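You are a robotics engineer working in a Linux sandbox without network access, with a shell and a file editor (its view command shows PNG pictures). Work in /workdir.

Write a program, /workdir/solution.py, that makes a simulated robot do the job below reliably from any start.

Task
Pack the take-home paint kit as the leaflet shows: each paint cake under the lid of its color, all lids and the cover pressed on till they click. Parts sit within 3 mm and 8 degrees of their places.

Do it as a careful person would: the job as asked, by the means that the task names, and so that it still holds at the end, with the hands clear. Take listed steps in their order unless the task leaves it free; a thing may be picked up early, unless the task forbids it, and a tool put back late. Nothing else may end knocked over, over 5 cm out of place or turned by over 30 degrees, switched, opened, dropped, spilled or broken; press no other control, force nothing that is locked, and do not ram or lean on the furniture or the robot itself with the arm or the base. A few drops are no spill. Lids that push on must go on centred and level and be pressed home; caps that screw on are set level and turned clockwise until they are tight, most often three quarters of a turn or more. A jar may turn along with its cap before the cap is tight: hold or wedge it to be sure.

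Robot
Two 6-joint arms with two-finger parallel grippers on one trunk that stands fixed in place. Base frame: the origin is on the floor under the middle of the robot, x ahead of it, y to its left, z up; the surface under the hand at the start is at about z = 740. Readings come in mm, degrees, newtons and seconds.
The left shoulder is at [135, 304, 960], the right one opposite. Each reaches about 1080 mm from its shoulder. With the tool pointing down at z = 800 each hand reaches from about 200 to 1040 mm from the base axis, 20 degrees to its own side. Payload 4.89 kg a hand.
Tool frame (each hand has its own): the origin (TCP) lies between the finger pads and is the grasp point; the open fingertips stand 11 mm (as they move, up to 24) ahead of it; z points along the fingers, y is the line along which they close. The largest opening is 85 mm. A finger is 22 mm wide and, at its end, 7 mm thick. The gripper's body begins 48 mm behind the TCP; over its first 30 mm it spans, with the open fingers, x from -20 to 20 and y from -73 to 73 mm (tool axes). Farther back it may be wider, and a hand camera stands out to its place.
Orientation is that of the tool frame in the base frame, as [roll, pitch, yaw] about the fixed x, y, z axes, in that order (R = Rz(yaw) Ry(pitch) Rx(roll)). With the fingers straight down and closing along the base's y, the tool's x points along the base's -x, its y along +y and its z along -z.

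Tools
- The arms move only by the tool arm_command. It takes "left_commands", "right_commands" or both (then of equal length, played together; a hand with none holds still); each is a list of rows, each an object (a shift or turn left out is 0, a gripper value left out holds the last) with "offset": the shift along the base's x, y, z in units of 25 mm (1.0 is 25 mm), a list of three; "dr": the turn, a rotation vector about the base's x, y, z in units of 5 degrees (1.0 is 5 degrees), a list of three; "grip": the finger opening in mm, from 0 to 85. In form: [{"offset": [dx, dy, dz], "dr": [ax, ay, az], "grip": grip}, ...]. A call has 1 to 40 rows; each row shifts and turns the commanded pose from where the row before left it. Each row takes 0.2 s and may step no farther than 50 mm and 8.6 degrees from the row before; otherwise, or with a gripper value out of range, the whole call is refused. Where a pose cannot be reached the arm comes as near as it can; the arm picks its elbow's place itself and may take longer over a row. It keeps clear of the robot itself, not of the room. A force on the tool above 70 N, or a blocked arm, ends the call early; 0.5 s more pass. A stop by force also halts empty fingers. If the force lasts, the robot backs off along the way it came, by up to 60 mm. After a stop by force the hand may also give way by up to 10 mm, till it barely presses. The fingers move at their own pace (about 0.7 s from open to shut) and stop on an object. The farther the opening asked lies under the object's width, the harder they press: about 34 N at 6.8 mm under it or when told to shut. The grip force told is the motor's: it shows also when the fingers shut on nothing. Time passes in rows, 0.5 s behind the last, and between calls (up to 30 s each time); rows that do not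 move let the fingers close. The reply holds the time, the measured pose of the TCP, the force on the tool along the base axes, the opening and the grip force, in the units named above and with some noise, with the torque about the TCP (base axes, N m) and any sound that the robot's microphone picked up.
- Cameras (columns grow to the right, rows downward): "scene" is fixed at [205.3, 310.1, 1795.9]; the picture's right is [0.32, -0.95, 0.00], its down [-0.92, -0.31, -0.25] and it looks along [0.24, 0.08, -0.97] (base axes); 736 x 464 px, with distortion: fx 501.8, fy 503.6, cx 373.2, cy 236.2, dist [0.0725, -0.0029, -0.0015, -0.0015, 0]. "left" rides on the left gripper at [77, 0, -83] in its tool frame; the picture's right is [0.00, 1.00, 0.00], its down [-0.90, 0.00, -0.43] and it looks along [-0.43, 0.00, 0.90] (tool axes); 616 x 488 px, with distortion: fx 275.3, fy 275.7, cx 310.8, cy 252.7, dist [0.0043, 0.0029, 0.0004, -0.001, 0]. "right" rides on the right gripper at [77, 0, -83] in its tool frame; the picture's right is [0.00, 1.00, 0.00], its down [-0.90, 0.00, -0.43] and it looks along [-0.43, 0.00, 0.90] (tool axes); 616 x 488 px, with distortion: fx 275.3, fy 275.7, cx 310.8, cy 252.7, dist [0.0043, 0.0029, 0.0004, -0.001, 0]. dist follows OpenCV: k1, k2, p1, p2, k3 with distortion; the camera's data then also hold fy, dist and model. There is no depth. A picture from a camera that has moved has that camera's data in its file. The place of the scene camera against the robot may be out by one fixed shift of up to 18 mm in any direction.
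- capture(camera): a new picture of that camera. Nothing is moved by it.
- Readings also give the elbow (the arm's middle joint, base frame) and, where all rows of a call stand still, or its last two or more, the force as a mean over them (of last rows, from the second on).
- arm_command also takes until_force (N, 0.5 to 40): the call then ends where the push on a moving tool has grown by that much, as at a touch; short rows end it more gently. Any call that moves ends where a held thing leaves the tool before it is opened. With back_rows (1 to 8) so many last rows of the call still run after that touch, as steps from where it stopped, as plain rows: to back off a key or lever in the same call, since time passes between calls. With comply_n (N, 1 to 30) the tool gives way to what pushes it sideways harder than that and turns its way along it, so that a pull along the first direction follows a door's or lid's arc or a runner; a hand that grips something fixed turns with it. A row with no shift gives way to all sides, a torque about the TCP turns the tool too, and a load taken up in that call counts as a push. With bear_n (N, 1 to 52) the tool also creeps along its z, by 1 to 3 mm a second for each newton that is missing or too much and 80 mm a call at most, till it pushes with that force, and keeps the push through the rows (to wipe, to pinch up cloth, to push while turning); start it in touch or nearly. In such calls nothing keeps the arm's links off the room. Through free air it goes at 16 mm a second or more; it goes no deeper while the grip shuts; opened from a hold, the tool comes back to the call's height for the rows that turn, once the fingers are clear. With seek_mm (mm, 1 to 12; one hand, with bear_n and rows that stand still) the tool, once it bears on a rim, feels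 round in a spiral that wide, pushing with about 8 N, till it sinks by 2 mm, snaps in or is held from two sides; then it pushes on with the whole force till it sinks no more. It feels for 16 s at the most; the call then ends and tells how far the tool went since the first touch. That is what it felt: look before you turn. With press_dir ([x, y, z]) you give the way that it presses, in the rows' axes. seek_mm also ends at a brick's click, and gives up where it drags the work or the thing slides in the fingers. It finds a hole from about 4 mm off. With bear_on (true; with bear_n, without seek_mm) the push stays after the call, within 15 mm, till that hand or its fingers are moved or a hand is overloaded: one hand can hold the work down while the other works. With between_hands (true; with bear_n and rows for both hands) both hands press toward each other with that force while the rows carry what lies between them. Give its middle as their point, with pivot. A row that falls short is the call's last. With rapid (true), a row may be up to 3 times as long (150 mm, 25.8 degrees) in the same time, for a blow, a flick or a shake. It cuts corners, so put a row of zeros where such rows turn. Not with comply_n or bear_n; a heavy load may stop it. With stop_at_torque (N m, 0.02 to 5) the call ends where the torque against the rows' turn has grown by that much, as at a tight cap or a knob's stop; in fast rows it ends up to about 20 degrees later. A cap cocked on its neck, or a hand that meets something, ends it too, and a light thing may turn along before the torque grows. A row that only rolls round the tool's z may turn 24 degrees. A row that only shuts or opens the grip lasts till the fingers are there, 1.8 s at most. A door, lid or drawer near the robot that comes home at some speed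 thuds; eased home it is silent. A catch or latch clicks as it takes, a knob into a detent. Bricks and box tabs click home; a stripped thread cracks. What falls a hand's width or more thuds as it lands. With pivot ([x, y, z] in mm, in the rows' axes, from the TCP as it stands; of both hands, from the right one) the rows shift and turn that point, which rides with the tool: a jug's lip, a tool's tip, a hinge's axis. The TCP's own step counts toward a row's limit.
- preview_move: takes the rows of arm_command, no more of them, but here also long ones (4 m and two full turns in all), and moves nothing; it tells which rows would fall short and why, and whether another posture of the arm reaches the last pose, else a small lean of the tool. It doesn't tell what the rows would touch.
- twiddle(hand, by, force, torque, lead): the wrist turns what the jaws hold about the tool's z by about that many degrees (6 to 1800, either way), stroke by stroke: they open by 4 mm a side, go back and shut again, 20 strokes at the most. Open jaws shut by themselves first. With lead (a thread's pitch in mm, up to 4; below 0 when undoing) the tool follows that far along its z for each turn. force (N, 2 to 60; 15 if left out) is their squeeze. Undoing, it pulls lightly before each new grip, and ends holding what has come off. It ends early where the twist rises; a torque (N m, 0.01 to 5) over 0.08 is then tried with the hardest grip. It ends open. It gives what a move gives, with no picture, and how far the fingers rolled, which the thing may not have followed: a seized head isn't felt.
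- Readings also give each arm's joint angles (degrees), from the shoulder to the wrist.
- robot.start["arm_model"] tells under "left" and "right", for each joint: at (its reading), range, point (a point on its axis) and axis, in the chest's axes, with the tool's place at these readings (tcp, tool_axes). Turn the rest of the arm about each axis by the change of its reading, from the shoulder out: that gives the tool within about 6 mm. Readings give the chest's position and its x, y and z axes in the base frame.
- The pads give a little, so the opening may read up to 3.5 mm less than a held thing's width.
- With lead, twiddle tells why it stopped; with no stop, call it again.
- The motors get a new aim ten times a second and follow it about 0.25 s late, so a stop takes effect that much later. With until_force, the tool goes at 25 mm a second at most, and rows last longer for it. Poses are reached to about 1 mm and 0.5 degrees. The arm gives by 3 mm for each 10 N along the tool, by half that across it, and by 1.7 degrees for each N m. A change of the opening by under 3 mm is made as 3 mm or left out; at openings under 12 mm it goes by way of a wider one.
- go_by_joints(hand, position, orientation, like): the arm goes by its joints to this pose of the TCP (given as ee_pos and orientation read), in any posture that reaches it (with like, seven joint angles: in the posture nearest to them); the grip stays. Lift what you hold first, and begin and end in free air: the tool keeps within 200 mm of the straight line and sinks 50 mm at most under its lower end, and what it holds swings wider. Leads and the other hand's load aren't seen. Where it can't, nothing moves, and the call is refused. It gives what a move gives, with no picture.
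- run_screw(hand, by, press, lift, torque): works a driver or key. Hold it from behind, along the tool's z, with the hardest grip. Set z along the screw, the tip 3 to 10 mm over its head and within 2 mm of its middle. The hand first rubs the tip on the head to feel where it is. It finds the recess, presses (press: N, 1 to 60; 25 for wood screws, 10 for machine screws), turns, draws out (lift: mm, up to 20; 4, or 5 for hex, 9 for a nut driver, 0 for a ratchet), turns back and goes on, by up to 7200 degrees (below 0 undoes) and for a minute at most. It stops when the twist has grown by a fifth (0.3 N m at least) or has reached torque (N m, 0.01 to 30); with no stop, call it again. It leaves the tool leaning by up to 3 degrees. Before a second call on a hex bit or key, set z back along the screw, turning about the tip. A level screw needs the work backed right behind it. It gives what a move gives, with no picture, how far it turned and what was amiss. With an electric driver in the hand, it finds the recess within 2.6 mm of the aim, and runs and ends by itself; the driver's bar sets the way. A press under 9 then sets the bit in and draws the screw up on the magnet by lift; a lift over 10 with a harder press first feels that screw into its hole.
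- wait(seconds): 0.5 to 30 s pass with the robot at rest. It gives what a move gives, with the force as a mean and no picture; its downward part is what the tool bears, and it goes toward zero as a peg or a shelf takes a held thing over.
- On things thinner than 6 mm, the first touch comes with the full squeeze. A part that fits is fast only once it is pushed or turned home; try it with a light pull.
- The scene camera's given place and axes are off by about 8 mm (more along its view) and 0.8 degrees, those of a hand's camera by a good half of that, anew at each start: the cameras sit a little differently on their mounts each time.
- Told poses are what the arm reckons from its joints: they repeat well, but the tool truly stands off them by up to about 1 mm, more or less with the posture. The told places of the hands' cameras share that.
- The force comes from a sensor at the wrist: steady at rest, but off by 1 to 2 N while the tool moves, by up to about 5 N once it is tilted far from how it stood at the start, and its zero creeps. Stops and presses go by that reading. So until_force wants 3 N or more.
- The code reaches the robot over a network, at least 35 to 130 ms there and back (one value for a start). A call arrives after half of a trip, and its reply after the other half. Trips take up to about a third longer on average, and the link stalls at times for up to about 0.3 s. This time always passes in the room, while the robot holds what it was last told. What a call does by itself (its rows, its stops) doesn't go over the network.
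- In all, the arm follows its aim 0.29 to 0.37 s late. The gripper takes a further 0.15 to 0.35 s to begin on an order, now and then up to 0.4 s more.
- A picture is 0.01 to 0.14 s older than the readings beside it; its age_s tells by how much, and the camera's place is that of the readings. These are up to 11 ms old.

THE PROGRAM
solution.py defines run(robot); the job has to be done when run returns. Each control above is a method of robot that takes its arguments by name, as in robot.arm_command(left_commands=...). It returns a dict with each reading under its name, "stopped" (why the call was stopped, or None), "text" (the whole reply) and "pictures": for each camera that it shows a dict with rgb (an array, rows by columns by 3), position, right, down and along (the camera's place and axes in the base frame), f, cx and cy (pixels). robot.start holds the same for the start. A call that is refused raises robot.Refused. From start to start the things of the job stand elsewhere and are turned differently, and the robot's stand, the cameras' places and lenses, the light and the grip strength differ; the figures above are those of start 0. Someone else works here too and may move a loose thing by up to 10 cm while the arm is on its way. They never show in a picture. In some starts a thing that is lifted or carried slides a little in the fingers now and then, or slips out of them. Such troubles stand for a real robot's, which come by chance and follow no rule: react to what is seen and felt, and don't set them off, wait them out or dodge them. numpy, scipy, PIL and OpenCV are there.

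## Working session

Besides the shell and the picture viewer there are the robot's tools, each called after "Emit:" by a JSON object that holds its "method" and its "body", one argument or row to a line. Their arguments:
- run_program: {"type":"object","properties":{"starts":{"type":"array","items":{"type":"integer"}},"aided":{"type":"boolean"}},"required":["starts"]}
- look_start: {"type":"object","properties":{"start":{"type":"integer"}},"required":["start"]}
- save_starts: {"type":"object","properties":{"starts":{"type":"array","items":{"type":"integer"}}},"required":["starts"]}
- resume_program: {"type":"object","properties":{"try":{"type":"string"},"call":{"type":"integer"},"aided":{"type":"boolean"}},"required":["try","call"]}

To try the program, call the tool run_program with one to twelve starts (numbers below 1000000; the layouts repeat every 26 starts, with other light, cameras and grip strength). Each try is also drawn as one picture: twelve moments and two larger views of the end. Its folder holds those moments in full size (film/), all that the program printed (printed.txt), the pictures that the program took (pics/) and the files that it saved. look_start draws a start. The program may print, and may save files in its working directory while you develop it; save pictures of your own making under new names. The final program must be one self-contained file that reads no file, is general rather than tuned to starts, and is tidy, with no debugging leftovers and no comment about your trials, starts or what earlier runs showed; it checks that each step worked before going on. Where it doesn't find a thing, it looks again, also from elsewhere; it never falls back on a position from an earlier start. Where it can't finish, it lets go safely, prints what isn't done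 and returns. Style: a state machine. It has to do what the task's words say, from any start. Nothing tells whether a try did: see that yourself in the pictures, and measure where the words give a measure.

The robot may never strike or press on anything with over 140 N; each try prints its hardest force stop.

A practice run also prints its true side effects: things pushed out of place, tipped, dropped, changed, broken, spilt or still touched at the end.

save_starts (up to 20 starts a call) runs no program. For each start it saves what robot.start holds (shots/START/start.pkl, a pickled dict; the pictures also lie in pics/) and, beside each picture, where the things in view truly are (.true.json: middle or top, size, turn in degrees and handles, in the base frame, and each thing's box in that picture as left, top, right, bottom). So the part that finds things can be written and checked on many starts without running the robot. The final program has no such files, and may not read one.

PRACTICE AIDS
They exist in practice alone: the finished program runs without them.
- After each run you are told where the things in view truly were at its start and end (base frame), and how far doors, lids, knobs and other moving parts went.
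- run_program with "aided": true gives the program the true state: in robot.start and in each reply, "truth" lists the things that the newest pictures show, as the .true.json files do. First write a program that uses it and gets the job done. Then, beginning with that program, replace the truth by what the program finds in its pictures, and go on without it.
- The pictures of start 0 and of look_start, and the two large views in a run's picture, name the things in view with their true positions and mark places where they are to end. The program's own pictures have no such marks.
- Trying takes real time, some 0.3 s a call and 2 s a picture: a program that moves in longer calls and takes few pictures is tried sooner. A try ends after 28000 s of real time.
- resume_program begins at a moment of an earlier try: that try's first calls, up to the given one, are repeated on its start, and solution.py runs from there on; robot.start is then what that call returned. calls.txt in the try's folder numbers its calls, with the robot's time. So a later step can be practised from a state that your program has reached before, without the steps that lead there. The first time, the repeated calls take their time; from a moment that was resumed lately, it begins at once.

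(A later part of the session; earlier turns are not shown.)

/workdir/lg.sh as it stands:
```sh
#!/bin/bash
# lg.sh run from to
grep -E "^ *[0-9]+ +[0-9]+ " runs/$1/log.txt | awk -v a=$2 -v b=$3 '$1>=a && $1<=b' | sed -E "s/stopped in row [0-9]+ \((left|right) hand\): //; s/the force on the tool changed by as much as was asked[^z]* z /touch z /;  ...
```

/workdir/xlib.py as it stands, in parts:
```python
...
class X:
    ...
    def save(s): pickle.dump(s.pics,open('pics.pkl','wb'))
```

```bash
cd /workdir && cat src/b_kit.py && sed -n 1,245p src/e_fit.py
```

```text
# ------------------------------------------------------- the kit's fixed parts
# The tray frame has its origin in the middle of the tray's top face, x toward
# the leaflet and y to the left.

TABLE_Z = 740.0
TABLE, BOARD, FLOOR = -30.0, -18.0, -13.0
TRAY_HALF = (73.9, 111.7)
BOARD_X, BOARD_Y = (-173, 132), (-418, 418)
WELL_RADIUS = 16.4
WELLS = {"red": (46.8, 85.6), "orange": (46.8, 36.8), "yellow": (46.8, -12.0),
         "dauber": (46.8, -60.8), "green": (-3.0, 85.6), "blue": (-3.0, 36.8),
         "purple": (-3.0, -12.0)}
SLOTS = {"stamp": (-3.0, -60.8, 14.4, 14.4), "house": (21.9, -97.6, 19.4, 3.4),
         "brush": (-49.8, 42.8, 8.0, 60.4), "stick": (-49.8, -67.8, 10.95, 35.5)}
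RECESSES = [SLOTS[name][:2] + (20.35, 13.85) for name in ("stick", "brush")]
HOLDER = pose((-135, 180, BOARD), 90 * Z)  # in which the house stands at first
LEAFLET_LEAN, LEAFLET_HALF = 30.0, 213.0
STANDS = [place(HOLDER, box((-29.5, 29.5), (-13.5, 13.5), (0, 10)))] + [
    box((x - 15, x + 15), (y - 4, y + 4), (BOARD, -5)) for x, y in [(-123, -28), (-123, 42), (-135, 255), (-135, 300)]]


def in_cut_out(points):
    """Which points of the tray's top face lie in one of its openings."""
    flat = points[..., None, :2]
    oblongs = np.array(list(SLOTS.values()) + RECESSES)
    return ((length(flat - np.array(list(WELLS.values()))) < WELL_RADIUS).any(-1)
            | (abs(flat - oblongs[:, :2]) < oblongs[:, 2:]).all(-1).any(-1))


def tray_edges():
    """Points on the edges of the tray's top face, with normals that point off the white."""
    points, normals = [], []
    for x, y in WELLS.values():
        ring = compass(np.arange(0, 360, 15.0))
        points += list(WELL_RADIUS * ring + (x, y, 0))
        normals += list(-ring)
    oblongs = [((0, 0) + TRAY_HALF, 1)] + [(o, -1) for o in list(SLOTS.values()) + RECESSES]
    for ((x, y, a, b), outward), side in product(oblongs, (-1, 1)):
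        for out, reach, along, half in ((X, a, Y, b), (Y, b, X, a)):
            for t in np.linspace(2.5 - half, half - 2.5, max(2, int(half / 3))):
                points.append(side * reach * out + t * along + (x, y, 0))
                normals.append(side * outward * out)
    points, normals = np.array(points), np.array(normals)
    tangents = np.cross(Z, normals)
    clear = ~(in_cut_out(points - normals + 2 * tangents) | in_cut_out(points - normals - 2 * tangents))
    return points[clear], normals[clear]


EDGE_POINTS, EDGE_NORMALS = tray_edges()


def fixtures():
    """Convex pieces, in the tray frame, of the board and the tray."""
    a, b = TRAY_HALF
    pieces = [box(BOARD_X, BOARD_Y, (TABLE, BOARD)), box((-a - 9, a + 9), (-b - 9, b + 9), (BOARD, -11))]
    x, half = RECESSES[0][0], RECESSES[0][2] - 1
    pieces += [box((-a, x - half), (-b, b), (BOARD, 0)), box((x + half, a), (-b, b), (BOARD, 0))]
    ends = [-b] + [y + s * h for _, y, _, h in RECESSES for s in (-1, 1)] + [b]
    pieces += [box((-a, a), ends[i:i + 2], (BOARD, 0)) for i in (0, 2, 4)]
    return pieces


def leaflet_stand(foot, half_width):
    """Steps that enclose the leaning leaflet, given the pose of the middle of its foot."""
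    slope = np.tan(np.radians(LEAFLET_LEAN))
    return [place(foot, box((h * slope - 2, 320), (-half_width, half_width), (0, h + 10))) for h in range(0, 280, 10)]


FIXTURES = fixtures()


# ------------------------------------------------------------------- the parts

# Hue, its tolerance, and the least and most saturation after white balance.
COLOURS = {"red": (1, 8, 0.42, 2), "orange": (22, 6, 0.5, 2), "yellow": (48, 7, 0.48, 2),
           "green": (132, 20, 0.28, 2), "teal": (186, 10, 0.42, 2), "blue": (220, 9, 0.44, 2),
           "purple": (264, 14, 0.32, 2), "pink": (330, 13, 0.3, 2), "wood": (35, 5, 0.24, 0.62),
           "brown": (24, 8, 0.25, 0.62), "white": (0, 180, -1, 0.09)}


class Piece:
    """A convex piece of a part; one without a colour is not looked for."""

    def __init__(self, colour, points, clear=False):
        self.colour, self.points = colour, points
        self.planes = np.unique(ConvexHull(self.points).equations.round(4), axis=0)
        self.opaque = not clear

    def outside(self, points):
        """How far points lie outside each of the piece's faces."""
        return points @ self.planes[:, :3].T + self.planes[:, 3]

    def hides(self, points, eye):
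        """Which points lie behind this piece as seen from the eye."""
        rate = (eye - points) @ self.planes[:, :3].T + 1e-9
        crossing = -(self.outside(points) + 0.15) / rate
        return np.where(rate < 0, crossing, 0).max(1).clip(0) < np.where(rate > 0, crossing, 1).min(1)


@dataclass(eq=False)
class Hold:
    """Two opposite sides of a part's first piece that the pads can take."""
    width: float
    xs: tuple  # the sides' extent across the part's axis
    zs: tuple  # and along it
    spin: float = 0  # about the part's z; at 0 the fingers close along its y
    firm: bool = True  # whether it will do for putting the part in its place


@dataclass(eq=False)
class Part:
    """A part of the kit.  Its frame's z is its axis of symmetry."""
    name: str
    pieces: list
    holds: list
    goal: np.ndarray  # its place, in the tray frame
    entry: float  # how far above its place it first meets the rim
    stances: list  # the directions of its frame that can point up when it rests, handiest first
    fold: int = 0  # how many turns about z look alike; 0 if it is round
    hollow: tuple = None  # (radius, z) of the recess that tells its two ends apart
    click: float = 0  # the usual force for pressing it on, if it clicks
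    drop: float = 0  # how far above its place it is let go
    stand: np.ndarray = None  # where to look for it first, in the tray frame
    at: np.ndarray = None  # where it was last seen, in the base frame
    sure: bool = False  # whether that is good enough to plan on
    snapped: bool = False  # whether its click has been heard
    done: bool = False
    setbacks: int = 0
    nudges: int = 0

    @property
    def colour(self):
        return self.pieces[0].colour

    @cached_property
    def points(self):
        return np.concatenate([piece.points for piece in self.pieces])

    @cached_property
    def shell(self):
        return box(*zip(self.points.min(0), self.points.max(0)), 16)

    @cached_property
    def skin(self):
        """Points about a millimetre apart all over the part."""
        grid = np.mgrid[[slice(a, b + 0.5) for a, b in zip(self.points.min(0), self.points.max(0))]].reshape(3, -1).T
        return grid[np.any([abs(piece.outside(grid).max(1) + 0.5) < 0.6 for piece in self.pieces], 0)]

    @cached_property
    def long(self):
        return np.ptp(self.points, axis=0).max() > 60

    def hulls(self, at):
        return [place(at, piece.points) for piece in self.pieces]

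    def depth(self, at):
        """How far the part reaches below its origin."""
        return -(self.points @ at[2, :3]).min()

    def peak(self):
        """The way from the part's origin to the middle of its highest points."""
        points = self.points @ self.at[:3, :3].T
        return points[points[:, 2] > points[:, 2].max() - 1].mean(0)

    def reversed(self, at):
        """The pose with the ends of the first piece swapped."""
        zs = self.pieces[0].points[:, 2]
        return at @ pose((zs.min() + zs.max()) * Z, 180 * X)

    def lookalikes(self, at):
        """Other poses in which the outline is much the same."""
        if self.name == "house":  # a nearly regular pentagon
            return list(at @ pose(-2 * Z) @ turned(Y, [72, 144, 216, 288]) @ pose(2 * Z))
        return [self.reversed(at)] if abs(at[2, 2]) < 0.7 else []

    def spins(self):
        return turned(Z, np.arange(0, 360, 360 / (self.fold or 24)))

    def error(self, at, goal):
        """How far a pose is from a goal, as (shift, turn) and up to the part's symmetry."""
        turn = length(gap(at, goal @ self.spins())[:, 3:]).min() if self.fold else angle(at[:3, 2], goal[:3, 2])
        return length(origin(at) - origin(goal)), turn


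def kit():
    """The parts in the order of the leaflet."""
    def home(xy, z, turn=(0, 0, 0)):
        return pose((xy[0], xy[1], FLOOR + z), turn)

    def cake(paint):
        shape = rings((14.5, -14.2), (16, -12.7), (16, 12.1), (14.5, 13.6))
        return Part(f"{paint} cake", [Piece(paint, shape)], [Hold(32, (0, 0), (-12.5, 12.5))],
                    home(WELLS[paint], 14), 13, [Z, X], hollow=(14.0, 13.8))

    def lid(paint):
        shape = rings((18.5, -4.8), (18.5, 3.9), (17.4, 5))
        toppling = unit(2 * X + Z)  # let go like this, it falls the right way up
        return Part(f"{paint} lid", [Piece(paint, shape)], [Hold(37, (0, 0), (-5, 4))],
                    home(WELLS[paint], 26.5), 6.5, [Z, toppling, X], hollow=(16.3, -5), click=22)

    gable = [(x, y, z) for x, z in [(-19, -20), (19, -20), (-19, 6), (19, 6), (0, 20)] for y in (-3, 3)]
    house = Part("house", [Piece("wood", np.array(gable))],
                 [Hold(6, (-19, 19), (-20, 10)), Hold(38, (-2.6, 2.6), (-20, 6), 90, firm=False)],
                 home(SLOTS["house"], 20), 13, [Z, X, Y, unit(np.array([14, 0, -19]))], fold=2,
                 stand=HOLDER @ pose(20 * Z))
    petals = [Piece("pink", rings((3.8, 15.9), (3.8, 16), sides=16) + 5.75 * way, clear=True) for way in (X, Y, -X, -Y)]
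    stamp = Part("stamp", [Piece("wood", rounded((-13.9, 13.9), (-13.9, 13.9), (-12.2, 15.8), 0.8)),
                           Piece("red", box((-13.4, 13.4), (-13.4, 13.4), (-16, -12.2)))] + petals,
                 [Hold(28, (-13, 13), (-13, 15))], home(SLOTS["stamp"], 16), 13, [Z, X, -Z], fold=4)
    dauber = Part("dauber", [Piece("wood", rings((6.9, -1.5), (6.9, 17.5), (4.9, 19.5))),
                             Piece("wood", rings((16.2, -3.7), (16.2, -1.5))),
                             Piece("yellow", rings((14.5, -19.5), (16, -18), (16, -3.7)))],
                  [Hold(14.3, (0, 0), (-1, 17))], home(WELLS["dauber"], 19.5), 13, [Z, X, -Z])
    stick = Part("stick", [Piece("pink", rings((9.1, -34.6), (10.5, -33.2), (10.5, 13))),
                           Piece("white", rings((10.6, 13), (10.6, 34), (10.1, 34.6)), clear=True)],
                 [Hold(21, (0, 0), (-33, 33))], home(SLOTS["stick"], 10.5, 90 * X), 13, [X, Z, -Z], drop=7.5)
    brush = Part("brush", [Piece("teal", rings((4.5, -59.5), (7.4, -55.5), (7.4, 19.5))),
                           Piece(None, rings((7.4, 19.5), (7.4, 40.3))),
                           Piece("brown", rings((6.7, 40.3), (6.5, 51.5), (3.7, 59.4)))],
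                 [Hold(15, (0, 0), (-30, 30))], home(SLOTS["brush"], 7.5, 90 * X), 10, [X], drop=4.5)
    handle = Piece("teal", rounded((-34, 34), (-6.6, 6.6), (-9.8, 8.5), 2.5))
    cover = Part("cover", [handle, Piece(None, box((-115.5, 115.5), (-77.5, 77.5), (-57, -9)), clear=True)],
                 [Hold(14, (-30, 30), (-9, 6)), Hold(70, (-5, 5), (-9, 6.5), 90)],
                 home((0, 0), 58, 90 * Z), 12, [Z], fold=2, click=35)
    paints = ["yellow", "orange", "red", "purple", "blue", "green"]
    return ([cake(paint) for paint in paints] + [lid(paint) for paint in paints[3:] + paints[:3]]
            + [house, stamp, dauber, stick, brush, cover])


# ----------------------------------------------------------- finding the parts

def likeness(colours, name, slack=0):
    """How much white-balanced colours (rows, columns, 3) look like a named one, from 0 to 1."""
    hue, saturation, value = np.moveaxis(cv2.cvtColor(colours.astype(np.float32), cv2.COLOR_RGB2HSV), -1, 0)
    middle, tolerance, least, most = COLOURS[name]
    ramps = [(tolerance + slack + 4 - abs((hue - middle + 180) % 360 - 180)) / 5, (saturation - least) / 0.1 + 0.5,
             (most + slack / 40 - saturation) / 0.06 + 0.5, (value - (110 if name == "white" else 28)) / 15]
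    return np.clip(ramps, 0, 1).prod(0)


def outline(view, part, piece, at, tray):
    """Visible points of a piece's outline, in the base frame, and its outward normals in the picture."""
    pixels = view.project(place(at, piece.points)).astype(np.float32)
    ring = cv2.convexHull(pixels, returnPoints=False).ravel()
    sides = pixels[np.roll(ring, -1)] - pixels[ring]
    run = np.cumsum(length(sides))
    count = int(np.clip(run[-1] / 3, 4, 64))
    marks = (np.arange(count) + 0.5) * run[-1] / count
    side = np.searchsorted(run, marks)
    share = ((run[side] - marks) / length(sides[side]))[:, None]
    points = share * piece.points[ring[side]] + (1 - share) * piece.points[np.roll(ring, -1)[side]]
    eye = (origin(view.camera) - origin(at)) @ at[:3, :3]
    seen = np.ones(count, bool)
    for other in part.pieces:
        if other is not piece and other.opaque:
            seen &= ~other.hides(points, eye)
            if other.colour == piece.colour:  # no edge shows in front of the same colour
                seen &= ~other.hides(2 * points - eye, points)
    points = place(at, points)
    if tray is not None:
        sunk, eye = (place(np.linalg.inv(tray), p) for p in (points, origin(view.camera)[None]))
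        crossing = sunk + (eye - sunk) * sunk[:, 2:] / (sunk[:, 2:] - eye[:, 2:])
        seen &= (sunk[:, 2] > 1) | in_cut_out(crossing) | (abs(crossing[:, :2]) > TRAY_HALF).any(1)
    return points[seen], unit(sides[side[seen]][:, ::-1] * (1, -1))


def part_marks(view, part, at, reach, hidden, tray):
    """For points on a part's outline: how its pose moves them, where the edge lies, how clear it is."""
    found = [np.zeros((0, 8))]
    steps = np.arange(-reach - 2, reach + 2.1, 0.5)
    for piece in part.pieces:
        points, normals = outline(view, part, piece, at, tray) if piece.colour else ((), ())
        if not len(points):
            continue
        pixels = view.project(points[:, None] + np.vstack([np.zeros(3), 0.1 * np.eye(3)]))
        slopes = np.sum((pixels[:, 1:] - pixels[:, :1]) * normals[:, None], -1) * 10
        probes = pixels[:, :1] + steps[:, None] * normals[:, None]
        colours = sample(view.balanced, probes)
        alike = likeness(colours, piece.colour, 3)
        total = colours.sum(-1, keepdims=True) + 300
        shade = np.concatenate([colours / total, 0.1 * np.log(total)], -1)
        change = length(shade[:, 6:-2] - shade[:, 2:-6]) / 0.055
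        gate = np.maximum(alike[:, :-8], alike[:, 1:-7]) * (1 - 0.85 * alike[:, 8:])
        nearness = 1 - 0.3 * (steps[4:-4] / reach) ** 2
        rough, clarity = peaks(np.minimum(change, 0.7 + 0.3 * np.sqrt(change)) * gate * nearness, steps[4:-4])
        offset, _ = peaks(change * (abs(steps[4:-4] - rough[:, None]) < 1.3), steps[4:-4])
        marks = np.column_stack([slopes, np.radians(np.cross(points - origin(at), slopes)), offset, clarity.clip(0, 1)])
        found.append(marks[sample(hidden, probes[:, abs(steps) <= 2], 1).max(1) < 0.5])
    return np.concatenate(found)


def fit_part(part, sights, start, doubt, reaches, tray=None):
    """Refine a part's pose on (view, hidden mask) pairs; returns it and the share of the outline that agrees.

    doubt tells how far the start may be off: six spreads or their covariance.
    With tray, what is sunk in it does not count.
    """
    doubt = np.asarray(doubt, float)
    trust = np.diag(doubt**-2) if doubt.ndim == 1 else np.linalg.inv(doubt)
    at = start
    for reach in reaches:
        marks = np.concatenate([part_marks(view, part, at, reach, hidden, tray) for view, hidden in sights])
        slopes, offsets, clarity = marks[:, :6], marks[:, 6], marks[:, 7]
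        step, drift = np.zeros(6), gap(start, at)
        for scale in np.geomspace(reach, reach / 4, 5):
            weighted = slopes.T * clarity / (1 + ((slopes @ step - offsets) / scale) ** 2)
            step = np.linalg.solve(weighted @ slopes + trust, weighted @ offsets - trust @ drift)
        at = nudged(at, step)
    agree = np.minimum(1, 3 * clarity) * np.exp(-((slopes @ step - offsets) / 1.0) ** 2)
    return at, agree.sum() / (len(agree) + 8)


def fit_expected(part, sights, start, doubts, tray=None):
    """Fit a part that is expected at start, with three ever wider doubts.

    The farther a fit lets the part stray, the better it has to agree to be chosen.
    """
    fits = [fit_part(part, sights, start, doubt, (14, 9, 5, 3, 2, 2)[skip:], tray)
            for doubt, skip in zip(doubts, (2, 0, 0))]
    return fits[np.argmax([agreement - handicap for (_, agreement), handicap in zip(fits, (0, 0.06, 0.16))])]


def hollow_vote(view, hidden, part, at):
    """Above 0 if the rim of a recess shows at the part's hollow end, below 0 if that end is plain."""
    radius, z = part.hollow
    facing = np.sign(z) * unit(origin(view.camera) - origin(at @ pose(z * Z))) @ at[:3, 2]
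    spokes = rings(*[(radius + r, z) for r in np.arange(-4, 3.1, 0.25)], sides=120)
    pixels = view.project(place(at, spokes)).reshape(-1, 120, 2)
    seen = sample(hidden, pixels, 1).reshape(-1, 24, 5).max((0, 2)) < 0.5
    if facing < 0.4 or seen.sum() < 8:
        return 0
    colours = sample(view.rgb * view.lens.gain.astype(np.float32), pixels).reshape(-1, 24, 5, 3).mean(2) + 4
    glow = np.log(colours.max(-1) / np.median(colours[:8].max(-1), 0))
    own = np.where(length(unit(colours) - np.median(unit(colours[:8]), (0, 1))) < 0.1, glow, -1)
    rim = np.max([own[8 + k:21 + k] for k in range(2, 8)], 0)
    groove = (np.minimum(rim, 0) - glow[8:21]).max(0).clip(0)
    return np.clip(groove[seen].mean() / 0.035 - 1, -1, 1.5) * facing * seen.mean()


def right_way_round(part, sights, at):
    """The pose, or the one with the ends swapped if the pictures speak for that."""
    ways = [at, part.reversed(at)]
    votes = [sum(hollow_vote(*sight, part, way) for sight in sights) for way in ways] if part.hollow else (0, 0)
    return ways[int(votes[1] > votes[0] + 0.1)]


def stances(part):
    """Turns in which a part may be found: at rest, or leaning on an edge."""
    found = []
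    for up in part.stances:
        span = 360 / (part.fold or 360) if abs(up[2]) > 0.99 else 360
        found += [turned(Z, yaw) @ swung(up, Z) for yaw in np.arange(0, span, 15 if part.long else 30)]
    if not part.long:
        spins = (0, 30, 60) if part.fold else (0,)
        found += [turned(Z, yaw) @ turned(X, 32) @ turned(Z, spin) for yaw in range(0, 360, 60) for spin in spins]
    return found


def levelled(part, at, within):
    """The pose turned into the nearest stance, or None if none is that near."""
    up = at[2, :3]
    if part.fold:
        ways = place(part.spins(), np.array(part.stances)).reshape(-1, 3)
    else:
        ways = [Z, -Z, unit(up * (1, 1, 0) + 1e-6 * X)]
    nearest = min(ways, key=lambda way: angle(way, up))
    return at @ swung(nearest, up) if angle(nearest, up) < within else None


class Survey:
    """Pictures of the table, searched for parts."""

    CELL = 3.0

    def __init__(self, views, tray, leaflet, packed):
        self.tray, self.leaflet = tray, np.concatenate(leaflet)
        self.ground = Terrain([place(tray, piece) for piece in FIXTURES], tray[2, 3] + TABLE)
        self.known = [place(tray, stand) for stand in STANDS] + packed
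        self.sights = [(view, view.hidden(self.known)) for view in views]
        self.levels = {}

    @staticmethod
    def merit(view, hidden, points):
        """How well a picture shows the points: the nearer and steeper, the better."""
        rays = origin(view.camera) - points
        seen = sample(hidden, view.project(points), 1) < 0.5
        return seen * (300 / length(rays).clip(170)) ** 2 * unit(rays)[..., 2].clip(0) ** 2

    def level(self, height):
        """A grid at some height over the ground, and each picture's colours and weights on it."""
        if height not in self.levels:
            xs, ys = np.arange(-275, 260, self.CELL), np.arange(-560, 560, self.CELL)
            cells = place(self.tray, np.stack(np.meshgrid(xs, ys, [0.0], indexing="ij"), -1)[:, :, 0])
            cells[..., 2] = cv2.GaussianBlur(self.ground.height(cells), None, 4) + height
            colours = [sample(view.balanced, view.project(cells)) for view, _ in self.sights]
            weights = [self.merit(view, view.hidden(self.known + [self.leaflet]), cells) for view, _ in self.sights]
            self.levels[height] = cells, colours, weights / (np.sum(weights, 0) + 0.01)
        return self.levels[height]

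    def spots(self, part):
        """Places on the ground where the colours suit a part, best first."""
        height = 57 if part.name == "cover" else 12
        cells, colours, weights = self.level(height)

        def votes(colour, spread):
            alike = sum(w * likeness(c, colour) for w, c in zip(weights, colours))
            return cv2.GaussianBlur(alike, None, spread / self.CELL)

        main, *others = dict.fromkeys(piece.colour for piece in part.pieces if piece.colour)
        score = votes(main, 18) if part.long else votes(main, 8) - votes(main, 20)
        if part.at is not None:
            score *= 1 + 2 * (length(cells - origin(part.at)) < 110)
        if main == "wood" and others:
            score *= np.minimum(1, 0.25 + 12 * sum(votes(colour, 14) for colour in others))
        tops = np.argwhere((score == cv2.dilate(score, np.ones((7, 7)))) & (score > 0.04))
        return [cells[i, j] - height * Z for i, j in sorted(tops, key=lambda top: -score[tuple(top)])]

    def best_sights(self, point, count=4):
        around = point + box((-12, 12), (-12, 12), (0, 0), 12)
        merits = np.array([self.merit(view, hidden, around) for view, hidden in self.sights])
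        merits = merits.min(1) + 0.3 * merits.mean(1)
        return [self.sights[i] for i in np.argsort(-merits)[:count] if merits[i] > max(0.03, 0.1 * merits.max())]

    def refine(self, part, at):
        """Fit a part near a pose; one that seems to rest flat is taken to do so."""
        sights = self.best_sights(place(at, part.points).mean(0) + 10 * Z)
        if not sights:
            return at, 0
        weight = 1 if len(sights) > 1 else 0.7  # in a single picture the background can deceive
        at, agreement = fit_part(part, sights, at, (9, 9, 9, 30, 30, 30), (6, 4, 2, 2), self.tray)
        sunk = at[2, 3] - part.depth(at) < self.ground.level - 6
        agreement *= not sunk
        flat = levelled(part, at, 14)
        if flat is not None:
            ground = self.ground.height(place(flat, 0.7 * part.points)).max()
            flat[2, 3] = ground + part.depth(flat)
            if abs(flat[2, 3] - at[2, 3]) < 5 or sunk:
                rest = fit_part(part, sights, flat, (9, 9, 0.01, 0.01, 0.01, 30), (4, 2, 2), self.tray)
                if rest[1] > 0.8 * agreement:
                    return rest[0], weight * max(rest[1], agreement)
        return at, weight * agreement

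    def fit_at(self, part, spot):
        """The best (pose, agreement) of a part at a spot, however it lies."""
        sights = self.best_sights(spot + 12 * Z, 3)
        rough, fits = [], [(None, 0)]
        sinks = (0, 11) if spot[2] > self.tray[2, 3] - 6 else (0,)
        for turn, sink in product(stances(part), sinks) if sights else ():
            middle = turn[:3, :3] @ part.pieces[0].points.mean(0) * (part.long, part.long, 0)
            start = shifted(turn, spot - middle + (part.depth(turn) - sink) * Z)
            rough.append(fit_part(part, sights, start, (6, 6, 4, 12, 12, 12), (11, 6, 3), self.tray))
        for at, _ in sorted(rough, key=lambda fit: -fit[1])[:3]:
            fits.append(self.refine(part, at))
            fits += [self.refine(part, other) for other in part.lookalikes(fits[-1][0])]
        return max(fits, key=lambda fit: fit[1])

    def locate(self, parts, others):
        """A (pose, agreement) for each of some parts of one colour, apart from each other and from others."""
        def apart(*poses):
            return all(length(origin(a - b)) > 16 for a, b in combinations([p for p in poses if p is not None], 2))

        taken = [other.at for other in others if other.colour == parts[0].colour]
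        options = []
        for part in parts:
            fits = [(None, 0)]
            spots = self.spots(part)[:5 + len(taken)]
            for spot in sorted(spots, key=lambda spot: not all(apart(pose(spot + 8 * Z), at) for at in taken)):
                if len(fits) <= len(parts) or max(agreement for _, agreement in fits) < 0.7:
                    fit = self.fit_at(part, spot)
                    fits += [fit] * all(apart(fit[0], at) for at in taken)
            options.append(fits)
        choices = [fits for fits in product(*options) if apart(*(at for at, _ in fits))]
        return max(choices, key=lambda fits: sum(agreement**2 for _, agreement in fits))
```

```bash
cd /workdir && sed -n 385,467p runs/031_start260011/calls.txt | tr '\n' ';' | sed 's/ s arm_command/a/g; s/ s capture/C/g'; echo; ls runs/031_start260011/pics | tail -70 | tr '\n' ' '; ./lg.sh 032_start78009 283 297
```

```text
385 662.2a;386 663.7a;387 663.8C;388 666.5a;389 666.6C;390 669.4a;391 669.4C;392 672.1a;393 672.2C;394 674.9a;395 674.9C;396 679.0a;397 681.6a;398 683.3a;399 686.8a;400 688.5a;401 690.0a;402 693.3a;403 693.4C;404 696.7a;405 696.7C;406 700.0a;407 700.1C;408 704.0a;409 704.0C;410 706.7a;411 708.0a;412 709.3a;413 712.2a;414 712.2C;415 713.2a;416 714.8a;417 716.1a;418 717.2a;419 717.2C;420 718.2a;421 720.3a;422 721.6a;423 722.5a;424 722.6C;425 723.7a;426 725.7a;427 727.0a;428 728.1a;429 728.2C;430 729.1a;431 731.2a;432 732.5a;433 733.8a;434 737.6a;435 737.7C;436 738.6a;437 741.1a;438 742.8a;439 744.1a;440 745.6a;441 748.1a;442 748.2C;443 752.0a;444 752.0C;445 755.3a;446 755.4C;447 758.7a;448 758.7C;449 762.5a;450 762.6C;451 765.3a;452 767.2a;453 768.5a;454 772.4a;455 772.4C;456 773.4a;457 775.2a;458 777.8a;459 779.1a;460 780.5a;461 780.6C;462 782.2a;463 783.1a;464 784.8a;465 786.1a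;466 787.1a;467 791.2a;
386_left.json 386_left.png 388_left.json 388_left.png 390_left.json 390_left.png 392_left.json 392_left.png 394_left.json 394_left.png 396_left.json 396_left.png 398_left.json 398_left.png 404_left.json 404_left.png 410_left.json 410_left.png 412_left.json 412_left.png 414_left.json 414_left.png 416_left.json 416_left.png 418_left.json 418_left.png 424_left.json 424_left.png 430_left.json 430_left.png 432_left.json 432_left.png 434_left.json 434_left.png 436_left.json 436_left.png 438_left.json 438_left.png 447_left.json 447_left.png 449_left.json 449_left.png 451_left.json 451_left.png 453_left.json 453_left.png 458_left.json 458_left.png 463_left.json 463_left.png 468_left.json 468_left.png 474_left.json 474_left.png 480_left.json 480_left.png 487_left.json 487_left.png 489_left.json 489_left.png 491_left.json 491_left.png 493_left.json 493_left.png 496_left.json 496_left.png 501_left.json 501_left.png 507_left.json 507_left.png  283 503 aim house -> GRASP at [880.8 287.9 772.6] tilt 0 TRUE d=[0.8 1.9 0.6] tilt 0
 286 509 grasp house -> CARRY opening 5.9
 288 512 fit house 0.57 0.68* 0.71 [-1.6 0.2 2.6 0. 0. 0.2]
 288 512 tray 146 [0.1 -0.5 -0.1 -0. -0. 0.]
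 291 516 {uf: 5} touch z 809.7 F [0.1, -0.7, -0.1] 
 292 518 {'bear_n': 10, 'seek_mm': 3} it sank and bears again, or is held from two sides z 798.0 F [0.1, -2.0, 0.8] 
 292 525 insert house -> RELEASE rest [2.4 -0.1 -2.3 -0.6 0.7 -0.4]
 295 528 fit house 0.75* 0.76 0.76 [0.3 0.7 -0.2 -0.3 0.5 -0.1]
 295 528 verify house -> CHOOSE at [796. -20.2 777.6] tilt 0 TRUE d=[-0. 0.8 0.6] tilt 0
 295 528 plan stamp -> AIM l 3.7 w28 tilt 7/7 inc 0 open 17/9 el 41/54
 297 530 aim 0.82 [0.6 -0.4 0. 0. 0. -0.4]
 297 530 aim stamp -> GRASP at [807.6 -99.3 768.6] tilt 0 TRUE d=[1.6 0.7 0.6] tilt 0
```

```bash
cd /workdir && python - <<'E'
from PIL import Image, ImageDraw
ns=[438,447,449,451,453,458,463,468,474,480,487,501]
W=Image.new('RGB',(4*462,3*366))
for i,n in enumerate(ns):
    im=Image.open(f'runs/031_start260011/pics/{n}_left.png').convert('RGB').resize((462,366),Image.LANCZOS)
    ImageDraw.Draw(im).text((3,3),str(n),fill='yellow')
    W.paste(im,((i%4)*462,(i//4)*366))
W.save('v/a.png')
E
```

```text
(no output)
```

View /workdir/v/a.png

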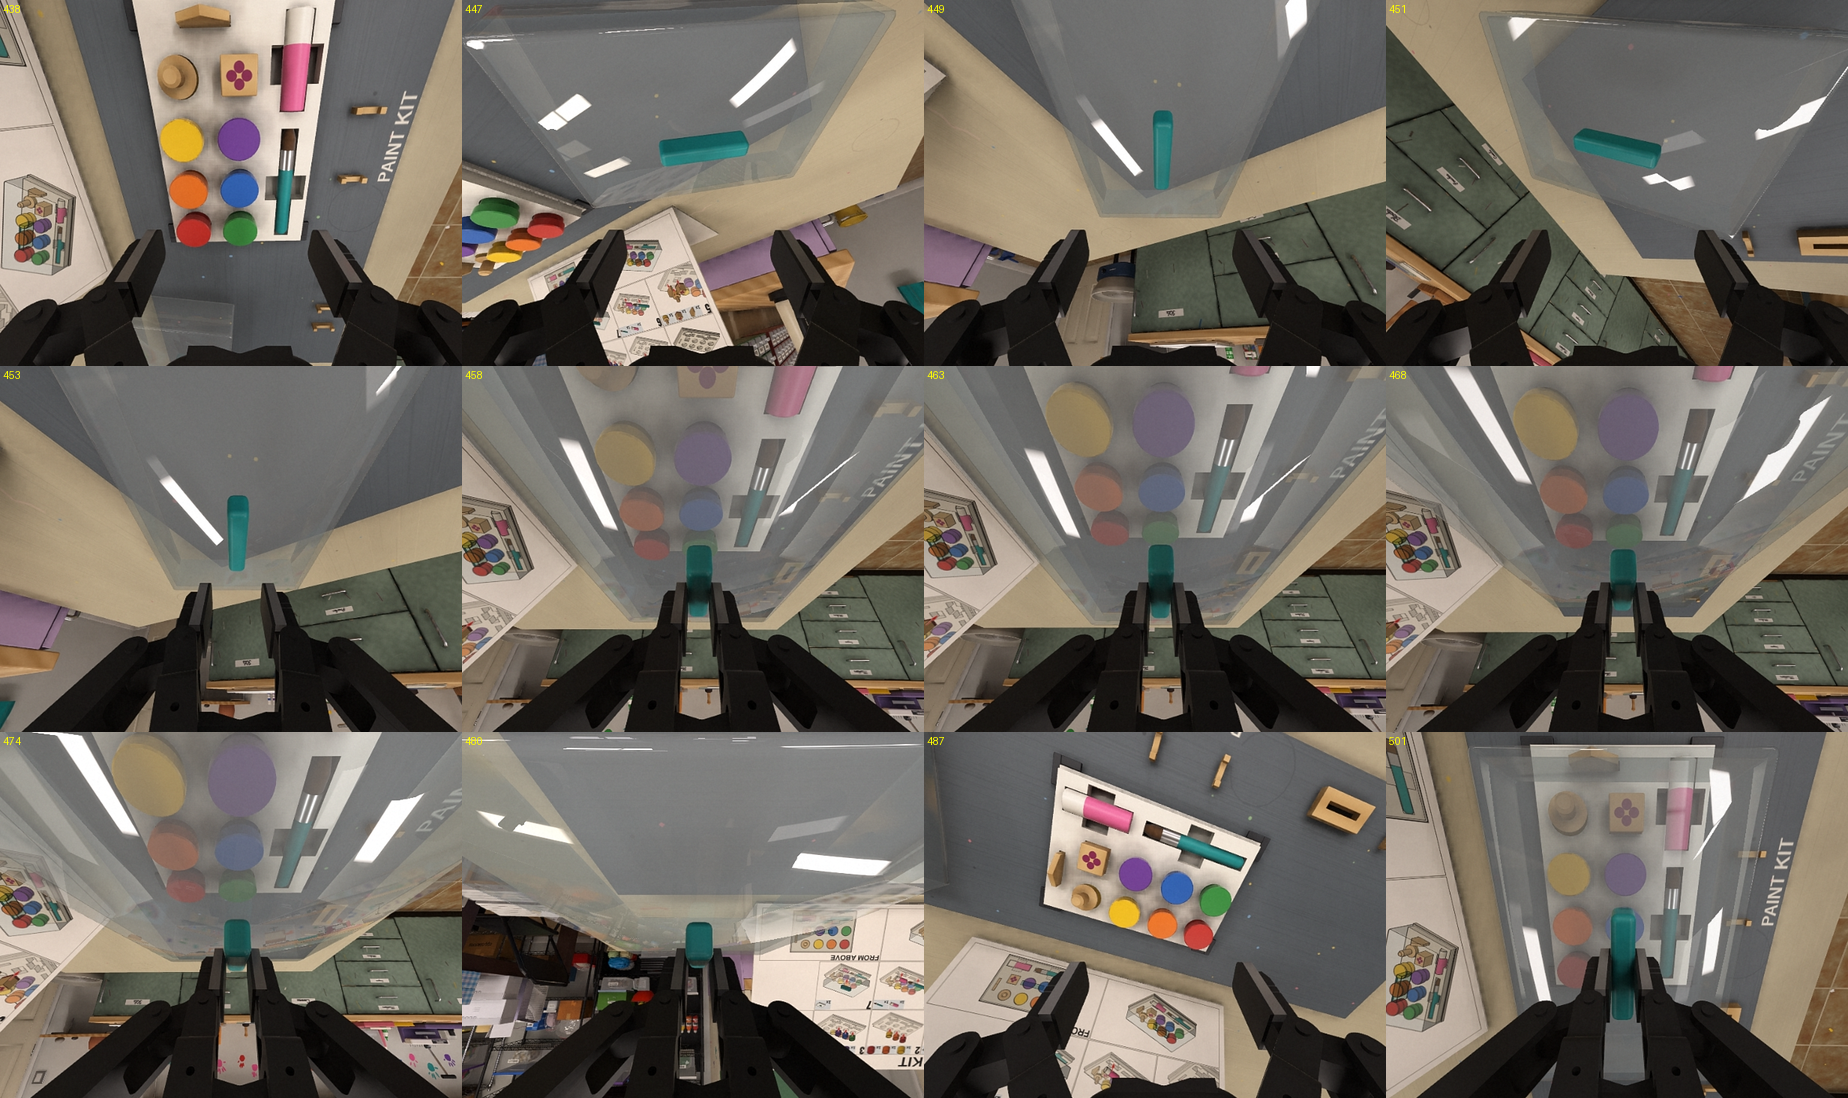

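```bash
cd /workdir && ls runs/032_start260011/pics | tail -10 | tr '\n' ' '; cat runs/031_start260011/pics/458_left.json | head -c 900; echo; cat src/d_view.py; cat src/a_base.py
```

```text
443_left.json 443_left.png 445_left.json 445_left.png 447_left.json 447_left.png 452_left.json 452_left.png 460_left.json 460_left.png {"position": [717.9, 4.7, 911.1], "right": [-0.7077, 0.7065, -0.0003], "down": [0.3977, 0.3989, 0.8263], "along": [0.5838, 0.5846, -0.5633], "f": 275.3, "cx": 310.8, "cy": 252.7, "fy": 275.7, "dist": [0.0043, 0.0029, 0.0004, -0.001, 0], "model": "radial", "age_s": 0.042}

# ------------------------------------------------------------------ pictures

@dataclass
class Lens:
    """What is learnt about a camera: how it sits on its mount and its colour cast."""
    mount: np.ndarray = field(default_factory=lambda: np.zeros(6))
    gain: np.ndarray = field(default_factory=lambda: np.ones(3))
    calibrated: bool = False


class View:
    """A picture with the camera that took it."""

    def __init__(self, picture, lens, tool=None, opening=WIDE):
        self.rgb = np.asarray(picture["rgb"], np.uint8)
        self.lens, self.tool, self.opening = lens, tool, opening
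        self.told = frame(*(np.asarray(picture[k], float) for k in ("right", "down", "along", "position")))
        self.focal = np.array([picture["f"], picture.get("fy", picture["f"])])
        self.centre = np.array([picture["cx"], picture["cy"]])
        self.distortion = np.asarray(picture.get("dist", np.zeros(5)), float)
        self.camera = self.mounted(lens.mount)

    def mounted(self, mount):
        return self.told @ pose(mount[:3], mount[3:])

    def project(self, points, camera=None):
        camera = self.camera if camera is None else camera
        local = (points - origin(camera)) @ camera[:3, :3]
        x, y = np.moveaxis(np.clip(local[..., :2] / np.maximum(local[..., 2:], 1), -3, 3), -1, 0)
        k1, k2, p1, p2, k3 = self.distortion
        r2 = x * x + y * y
        radial = 1 + r2 * (k1 + r2 * (k2 + r2 * k3))
        bent = [x * radial + 2 * p1 * x * y + p2 * (r2 + 2 * x * x),
                y * radial + 2 * p2 * x * y + p1 * (r2 + 2 * y * y)]
        return np.stack(bent, -1) * self.focal + self.centre

    @cached_property
    def grey(self):
        return self.rgb.astype(np.float32).mean(2)

    @cached_property
    def balanced(self):
        return cv2.GaussianBlur(self.rgb * self.lens.gain.astype(np.float32), None, 0.6)

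    def hidden(self, pieces=()):
        """A mask of the picture's border, the fingers and further convex pieces."""
        mask = np.ones(self.rgb.shape[:2], np.float32)
        mask[2:-2, 2:-2] = 0
        if self.tool is not None:
            for extent in finger_boxes(self.opening):
                fill(mask, self.project(place(self.tool, box(*extent))), 1, 2 if self.lens.calibrated else 22)
        for piece in pieces:
            fill(mask, self.project(piece), 1, 2)
        return mask


def sample(image, pixels, outside=0):
    """Interpolate a picture at an array of pixel positions."""
    flat = np.asarray(pixels, np.float32).reshape(-1, pixels.shape[-2], 2)
    values = cv2.remap(image, flat, None, cv2.INTER_LINEAR, borderValue=outside)
    return values.reshape(pixels.shape[:-1] + image.shape[2:])


def peaks(values, positions):
    """Place and height of the peak in each row, between the samples."""
    rows, best = np.arange(len(values)), np.clip(values.argmax(1), 1, len(positions) - 2)
    before, top, after = (values[rows, best + k] for k in (-1, 0, 1))
    part = np.clip(0.5 * (before - after) / np.minimum(before - 2 * top + after, -1e-6), -1, 1)
    return positions[best] + part * (positions[1] - positions[0]), top


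# ------------------------------------------------------------ finding the tray

def spot_tray(view, centre, span, cell, yaws):
    """The best match (score, pose) of the tray's pattern around a place on the table."""
    def grid(a, b):
        xs, ys = (np.arange(-round(half / cell), round(half / cell) + 1) * cell for half in (a, b))
        return np.stack(np.meshgrid(xs, ys, [0.0], indexing="ij"), -1)[:, :, 0]

    cells = grid(TRAY_HALF[0] + 15, TRAY_HALF[1] + 15)
    pattern = np.where((abs(cells[..., :2]) < TRAY_HALF).all(-1), 1 - 0.5 * in_cut_out(cells), 0.2)
    pattern = cv2.GaussianBlur(pattern.astype(np.float32), None, 0.8)
    area = grid(span, span)
    centre = np.append(centre[:2], TABLE_Z - TABLE)
    pixels = view.project(area + centre)
    hidden = sample(view.hidden(), pixels, 1) > 0.5
    flat = np.where(hidden, np.median(view.grey), sample(view.grey, pixels)).astype(np.float32)
    flat += 4 * (np.indices(flat.shape).sum(0) % 2)  # keeps blank areas from matching anything
    best = (0, None)
    for yaw in yaws:
        spin = cv2.getRotationMatrix2D(((len(flat) - 1) / 2,) * 2, -yaw, 1)
        image = cv2.warpAffine(flat, spin, flat.shape, flags=cv2.INTER_NEAREST, borderMode=cv2.BORDER_REFLECT)
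        _, score, _, (j, i) = cv2.minMaxLoc(cv2.matchTemplate(image, pattern, cv2.TM_CCOEFF_NORMED))
        if score > best[0]:
            best = (score, pose(centre, yaw * Z) @ pose(area[i, j] - cells[0, 0]))
    return best


def tray_marks(view, tray, reach, hidden):
    """Edges of the tray in a picture: points in its frame, their pixels and the edges' normals."""
    pixels = view.project(place(tray, EDGE_POINTS))
    along = unit(view.project(place(tray, EDGE_POINTS + 0.2 * np.cross(Z, EDGE_NORMALS))) - pixels)
    normals = np.stack([-along[:, 1], along[:, 0]], 1)
    steps = np.arange(-reach - 1, reach + 1.1, 0.5)
    probes = pixels[:, None] + steps[:, None] * normals[:, None]
    profile = sum(sample(view.grey, probes + k * along[:, None]) for k in (-1, 0, 1)) / 3
    white = np.percentile(profile[:, 0], 75)
    drop = (profile[:, :-4] - profile[:, 4:]) / (white + 1) * (profile[:, :-4] > 0.72 * white)
    offset, strength = peaks(np.minimum(drop, 0.15 + 0.2 * drop), steps[2:-2])
    clear = sample(hidden, probes, 1).max(1) < 0.5
    good = clear & (strength > 0.06)
    return EDGE_POINTS[good], (pixels + offset[:, None] * normals)[good], normals[good]


def mark_errors(view, tray, marks, camera=None):
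    points, pixels, normals = marks
    return np.sum((view.project(place(tray, points), camera) - pixels) * normals, 1)


def fit_tray(view, tray, doubt, reaches, hiding=()):
    """Refine the tray's pose on one picture; returns it with the edges that agree."""
    hidden, nudge = view.hidden(hiding), np.zeros(6)
    for reach in reaches:
        marks = tray_marks(view, nudged(tray, nudge), reach, hidden)
        nudge = least_squares(lambda v: np.append(mark_errors(view, nudged(tray, v), marks), v / doubt),
                              nudge, loss="cauchy", f_scale=reach / 5, ftol=1e-3).x
    tray = nudged(tray, nudge)
    agree = abs(mark_errors(view, tray, marks)) < 0.8
    return tray, tuple(m[agree] for m in marks)


def fit_mount(views, tray, hiding):
    """Find from several pictures of the tray both its pose and how the camera is mounted."""
    seen = []
    for view in views:
        _, rough = spot_tray(view, origin(tray), 165, 1.5, heading(tray[:3, 0]) + np.arange(-2, 2.1, 1))
        if rough is not None:
            _, marks = fit_tray(view, rough, np.array([9, 9, 9, 1, 1, 3]), (5, 3, 2, 2), hiding)
            if len(marks[0]) > 80:
                seen.append((view, marks))
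    if len(seen) < 4:
        raise Setback("too few good pictures of the tray")

    def unpack(v):
        return pose(v[:3], v[3] * Z), v[4:]

    def errors(v):
        tray, mount = unpack(v)
        found = [mark_errors(view, tray, marks, view.mounted(mount)) / 3 for view, marks in seen]
        return np.concatenate(found + [mount / [40, 40, 40, 4, 4, 4], [(v[2] - TABLE_Z + TABLE) / 8]])

    start = np.concatenate([origin(tray), [heading(tray[:3, 0])], np.zeros(6)])
    result = least_squares(errors, start, loss="soft_l1", f_scale=0.15, x_scale="jac", ftol=1e-6)
    if np.median(abs(result.fun)) * 3 > 0.8:
        raise Setback("the pictures of the tray disagree")
    return unpack(result.x)


def white_balance(views, tray, mount):
    """Channel gains that make the tray's shaded and unclipped whites neutral."""
    inside = place(tray, EDGE_POINTS + 3 * EDGE_NORMALS * in_cut_out(EDGE_POINTS + EDGE_NORMALS)[:, None])
    colours = np.concatenate([sample(view.rgb, view.project(inside, view.mounted(mount))) for view in views])
    colours = colours.astype(float)
    colours = colours[(colours.min(1) > 80) & (colours.max(1) < 200) & (colours.min(1) > 0.65 * colours.max(1))]
    return np.median(colours[:, 1:2] / colours, 0)


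def spot_leaflet(views, tray):
    """The pose of the leaflet's foot, from where its white paper borders the table."""
    up = slanted(X, np.radians(LEAFLET_LEAN))
    sides = [(s * LEAFLET_HALF * Y + h * up, -s * Y) for s in (-1, 1) for h in range(10, 130, 8)]
    foot = [(y * Y, up) for y in np.linspace(-0.95, 0.95, 30) * LEAFLET_HALF]
    border, inward = np.moveaxis(np.array(sides + foot), 1, 0)
    probes = np.concatenate([border + 5 * inward, border - 5 * inward])
    maps = [(view, cv2.blur(likeness(view.balanced, "white"), (3, 3)) - 0.5, view.hidden()) for view in views]
    best = np.array([185.0, 0, 0])
    for spans, steps in (((56, 140, 12), (8, 10, 2)), ((6, 8, 1.5), (2, 2, 0.5))):
        options = best + np.array(list(product(*(np.arange(-a, a + 0.1, b) for a, b in zip(spans, steps)))))
        feet = tray @ pose(options * (1, 1, 0) + TABLE * Z, options * Z)
        score = 0
        for view, white, hidden in maps:
            pixels = view.project(place(feet, probes))
            inside, outside = np.split(sample(white, pixels) * (sample(hidden, pixels, 1) < 0.5), 2, axis=1)
            score = score + (inside - outside).sum(1)
        best = options[score.argmax()]
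    return feet[score.argmax()]

"""Pack the take-home paint kit as its leaflet shows.

The program finds the tray, calibrates the hand cameras on it and surveys the
loose parts.  A state machine then takes the parts in the leaflet's order
through FIND, PLAN, AIM, GRASP, CARRY, ALIGN, INSERT, RELEASE and VERIFY, and
lids and the cover on through PRESS.  A part that lies awkwardly is first stood
on a free spot of the board.  A step that fails leads to RECOVER, from where
the part is looked for and taken afresh.

Lengths are in mm, angles in degrees, forces in N; poses are 4 x 4 matrices.
"""
from contextlib import suppress
from dataclasses import dataclass, field, replace
from enum import Enum
from functools import cached_property, lru_cache
from itertools import combinations, product

import cv2
import numpy as np
from scipy.optimize import least_squares
from scipy.spatial import ConvexHull
from scipy.spatial.transform import Rotation


class Setback(Exception):
    """A step did not work out; the state machine decides how to go on."""


# ---------------------------------------------------------------- geometry

X, Y, Z = np.eye(3)


def pose(at=(0, 0, 0), turn=(0, 0, 0)):
    """Poses from positions and rotation vectors; both may be stacked."""
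    at, turn = np.broadcast_arrays(np.asarray(at, float), np.asarray(turn, float))
    out = np.tile(np.eye(4), at.shape[:-1] + (1, 1))
    rotation = Rotation.from_rotvec(np.radians(turn).reshape(-1, 3))
    out[..., :3, :3] = rotation.as_matrix().reshape(at.shape + (3,))
    out[..., :3, 3] = at
    return out


def frame(x, y, z, at):
    """Poses from their axes and origins."""
    top = np.stack(np.broadcast_arrays(x, y, z, at), -1)
    return np.concatenate([top, np.broadcast_to([0, 0, 0, 1.0], top.shape[:-2] + (1, 4))], -2)


def turned(axis, angles):
    return pose(turn=np.multiply.outer(angles, axis))


def swung(start, end):
    """The shortest turn that takes one direction to another."""
    return turned(unit(np.cross(start, end) + 1e-7 * Y), angle(start, end))


def origin(poses):
    return poses[..., :3, 3]


def place(poses, points):
    """Points (n, 3) as seen from outside each of the poses."""
    return points @ np.swapaxes(poses[..., :3, :3], -1, -2) + poses[..., None, :3, 3]


def shifted(poses, by):
    return pose(by) @ poses


def nudged(poses, by):
    """Shift (by[:3]) and turn (by[3:]) poses about their own origins, in base axes."""
    by = np.asarray(by, float)
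    return pose(origin(poses) + by[..., :3], by[..., 3:]) @ shifted(poses, -origin(poses))


def gap(start, end):
    """The nudge that takes start to end."""
    turn = end[..., :3, :3] @ np.swapaxes(start[..., :3, :3], -1, -2)
    vector = Rotation.from_matrix(turn.reshape(-1, 3, 3)).as_rotvec().reshape(turn.shape[:-1])
    return np.concatenate([origin(end) - origin(start), np.degrees(vector)], -1)


def length(vectors):
    return np.linalg.norm(vectors, axis=-1)


def unit(vectors):
    return vectors / np.maximum(length(vectors), 1e-9)[..., None]


def angle(a, b):
    return np.degrees(np.arccos(np.clip(np.sum(unit(a) * unit(b), -1), -1, 1)))


def compass(degrees):
    """Level unit vectors with these headings."""
    a = np.radians(degrees)
    return np.stack([np.cos(a), np.sin(a), np.zeros_like(a)], -1)


def heading(vectors):
    return np.degrees(np.arctan2(vectors[..., 1], vectors[..., 0]))


def rings(*profile, sides=24):
    """Points of a turned shape from its (radius, z) profile."""
    circle = compass(np.arange(sides) * 360 / sides)
    return np.concatenate([r * circle + z * Z for r, z in profile])


def box(xs, ys, zs, spacing=np.inf):
    """Corners of a box, or points on its faces at most spacing apart."""
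    axes = [np.linspace(a, b, max(2, 1 + int(np.ceil(abs(b - a) / spacing)))) for a, b in (xs, ys, zs)]
    points = np.array(list(product(*axes)))
    return points[((points == points.min(0)) | (points == points.max(0))).any(1)]


def rounded(xs, ys, zs, radius):
    """Points of a box with rounded edges."""
    ball = unit(box((-1, 1), (-1, 1), (-1, 1), 1))
    core = box(*[(a + radius, b - radius) for a, b in (xs, ys, zs)])
    points = (core[:, None] + radius * ball).reshape(-1, 3)
    return points[ConvexHull(points).vertices]


def fill(image, points, value, margin=0):
    """Paint the convex hull of 2-D points, grown by margin pixels."""
    hull = cv2.convexHull(np.round(np.clip(points, -9000, 9000) * 8).astype(np.int32))
    cv2.fillConvexPoly(image, hull, value, shift=3)
    if margin:
        cv2.polylines(image, [hull], True, value, int(2 * margin), shift=3)
```

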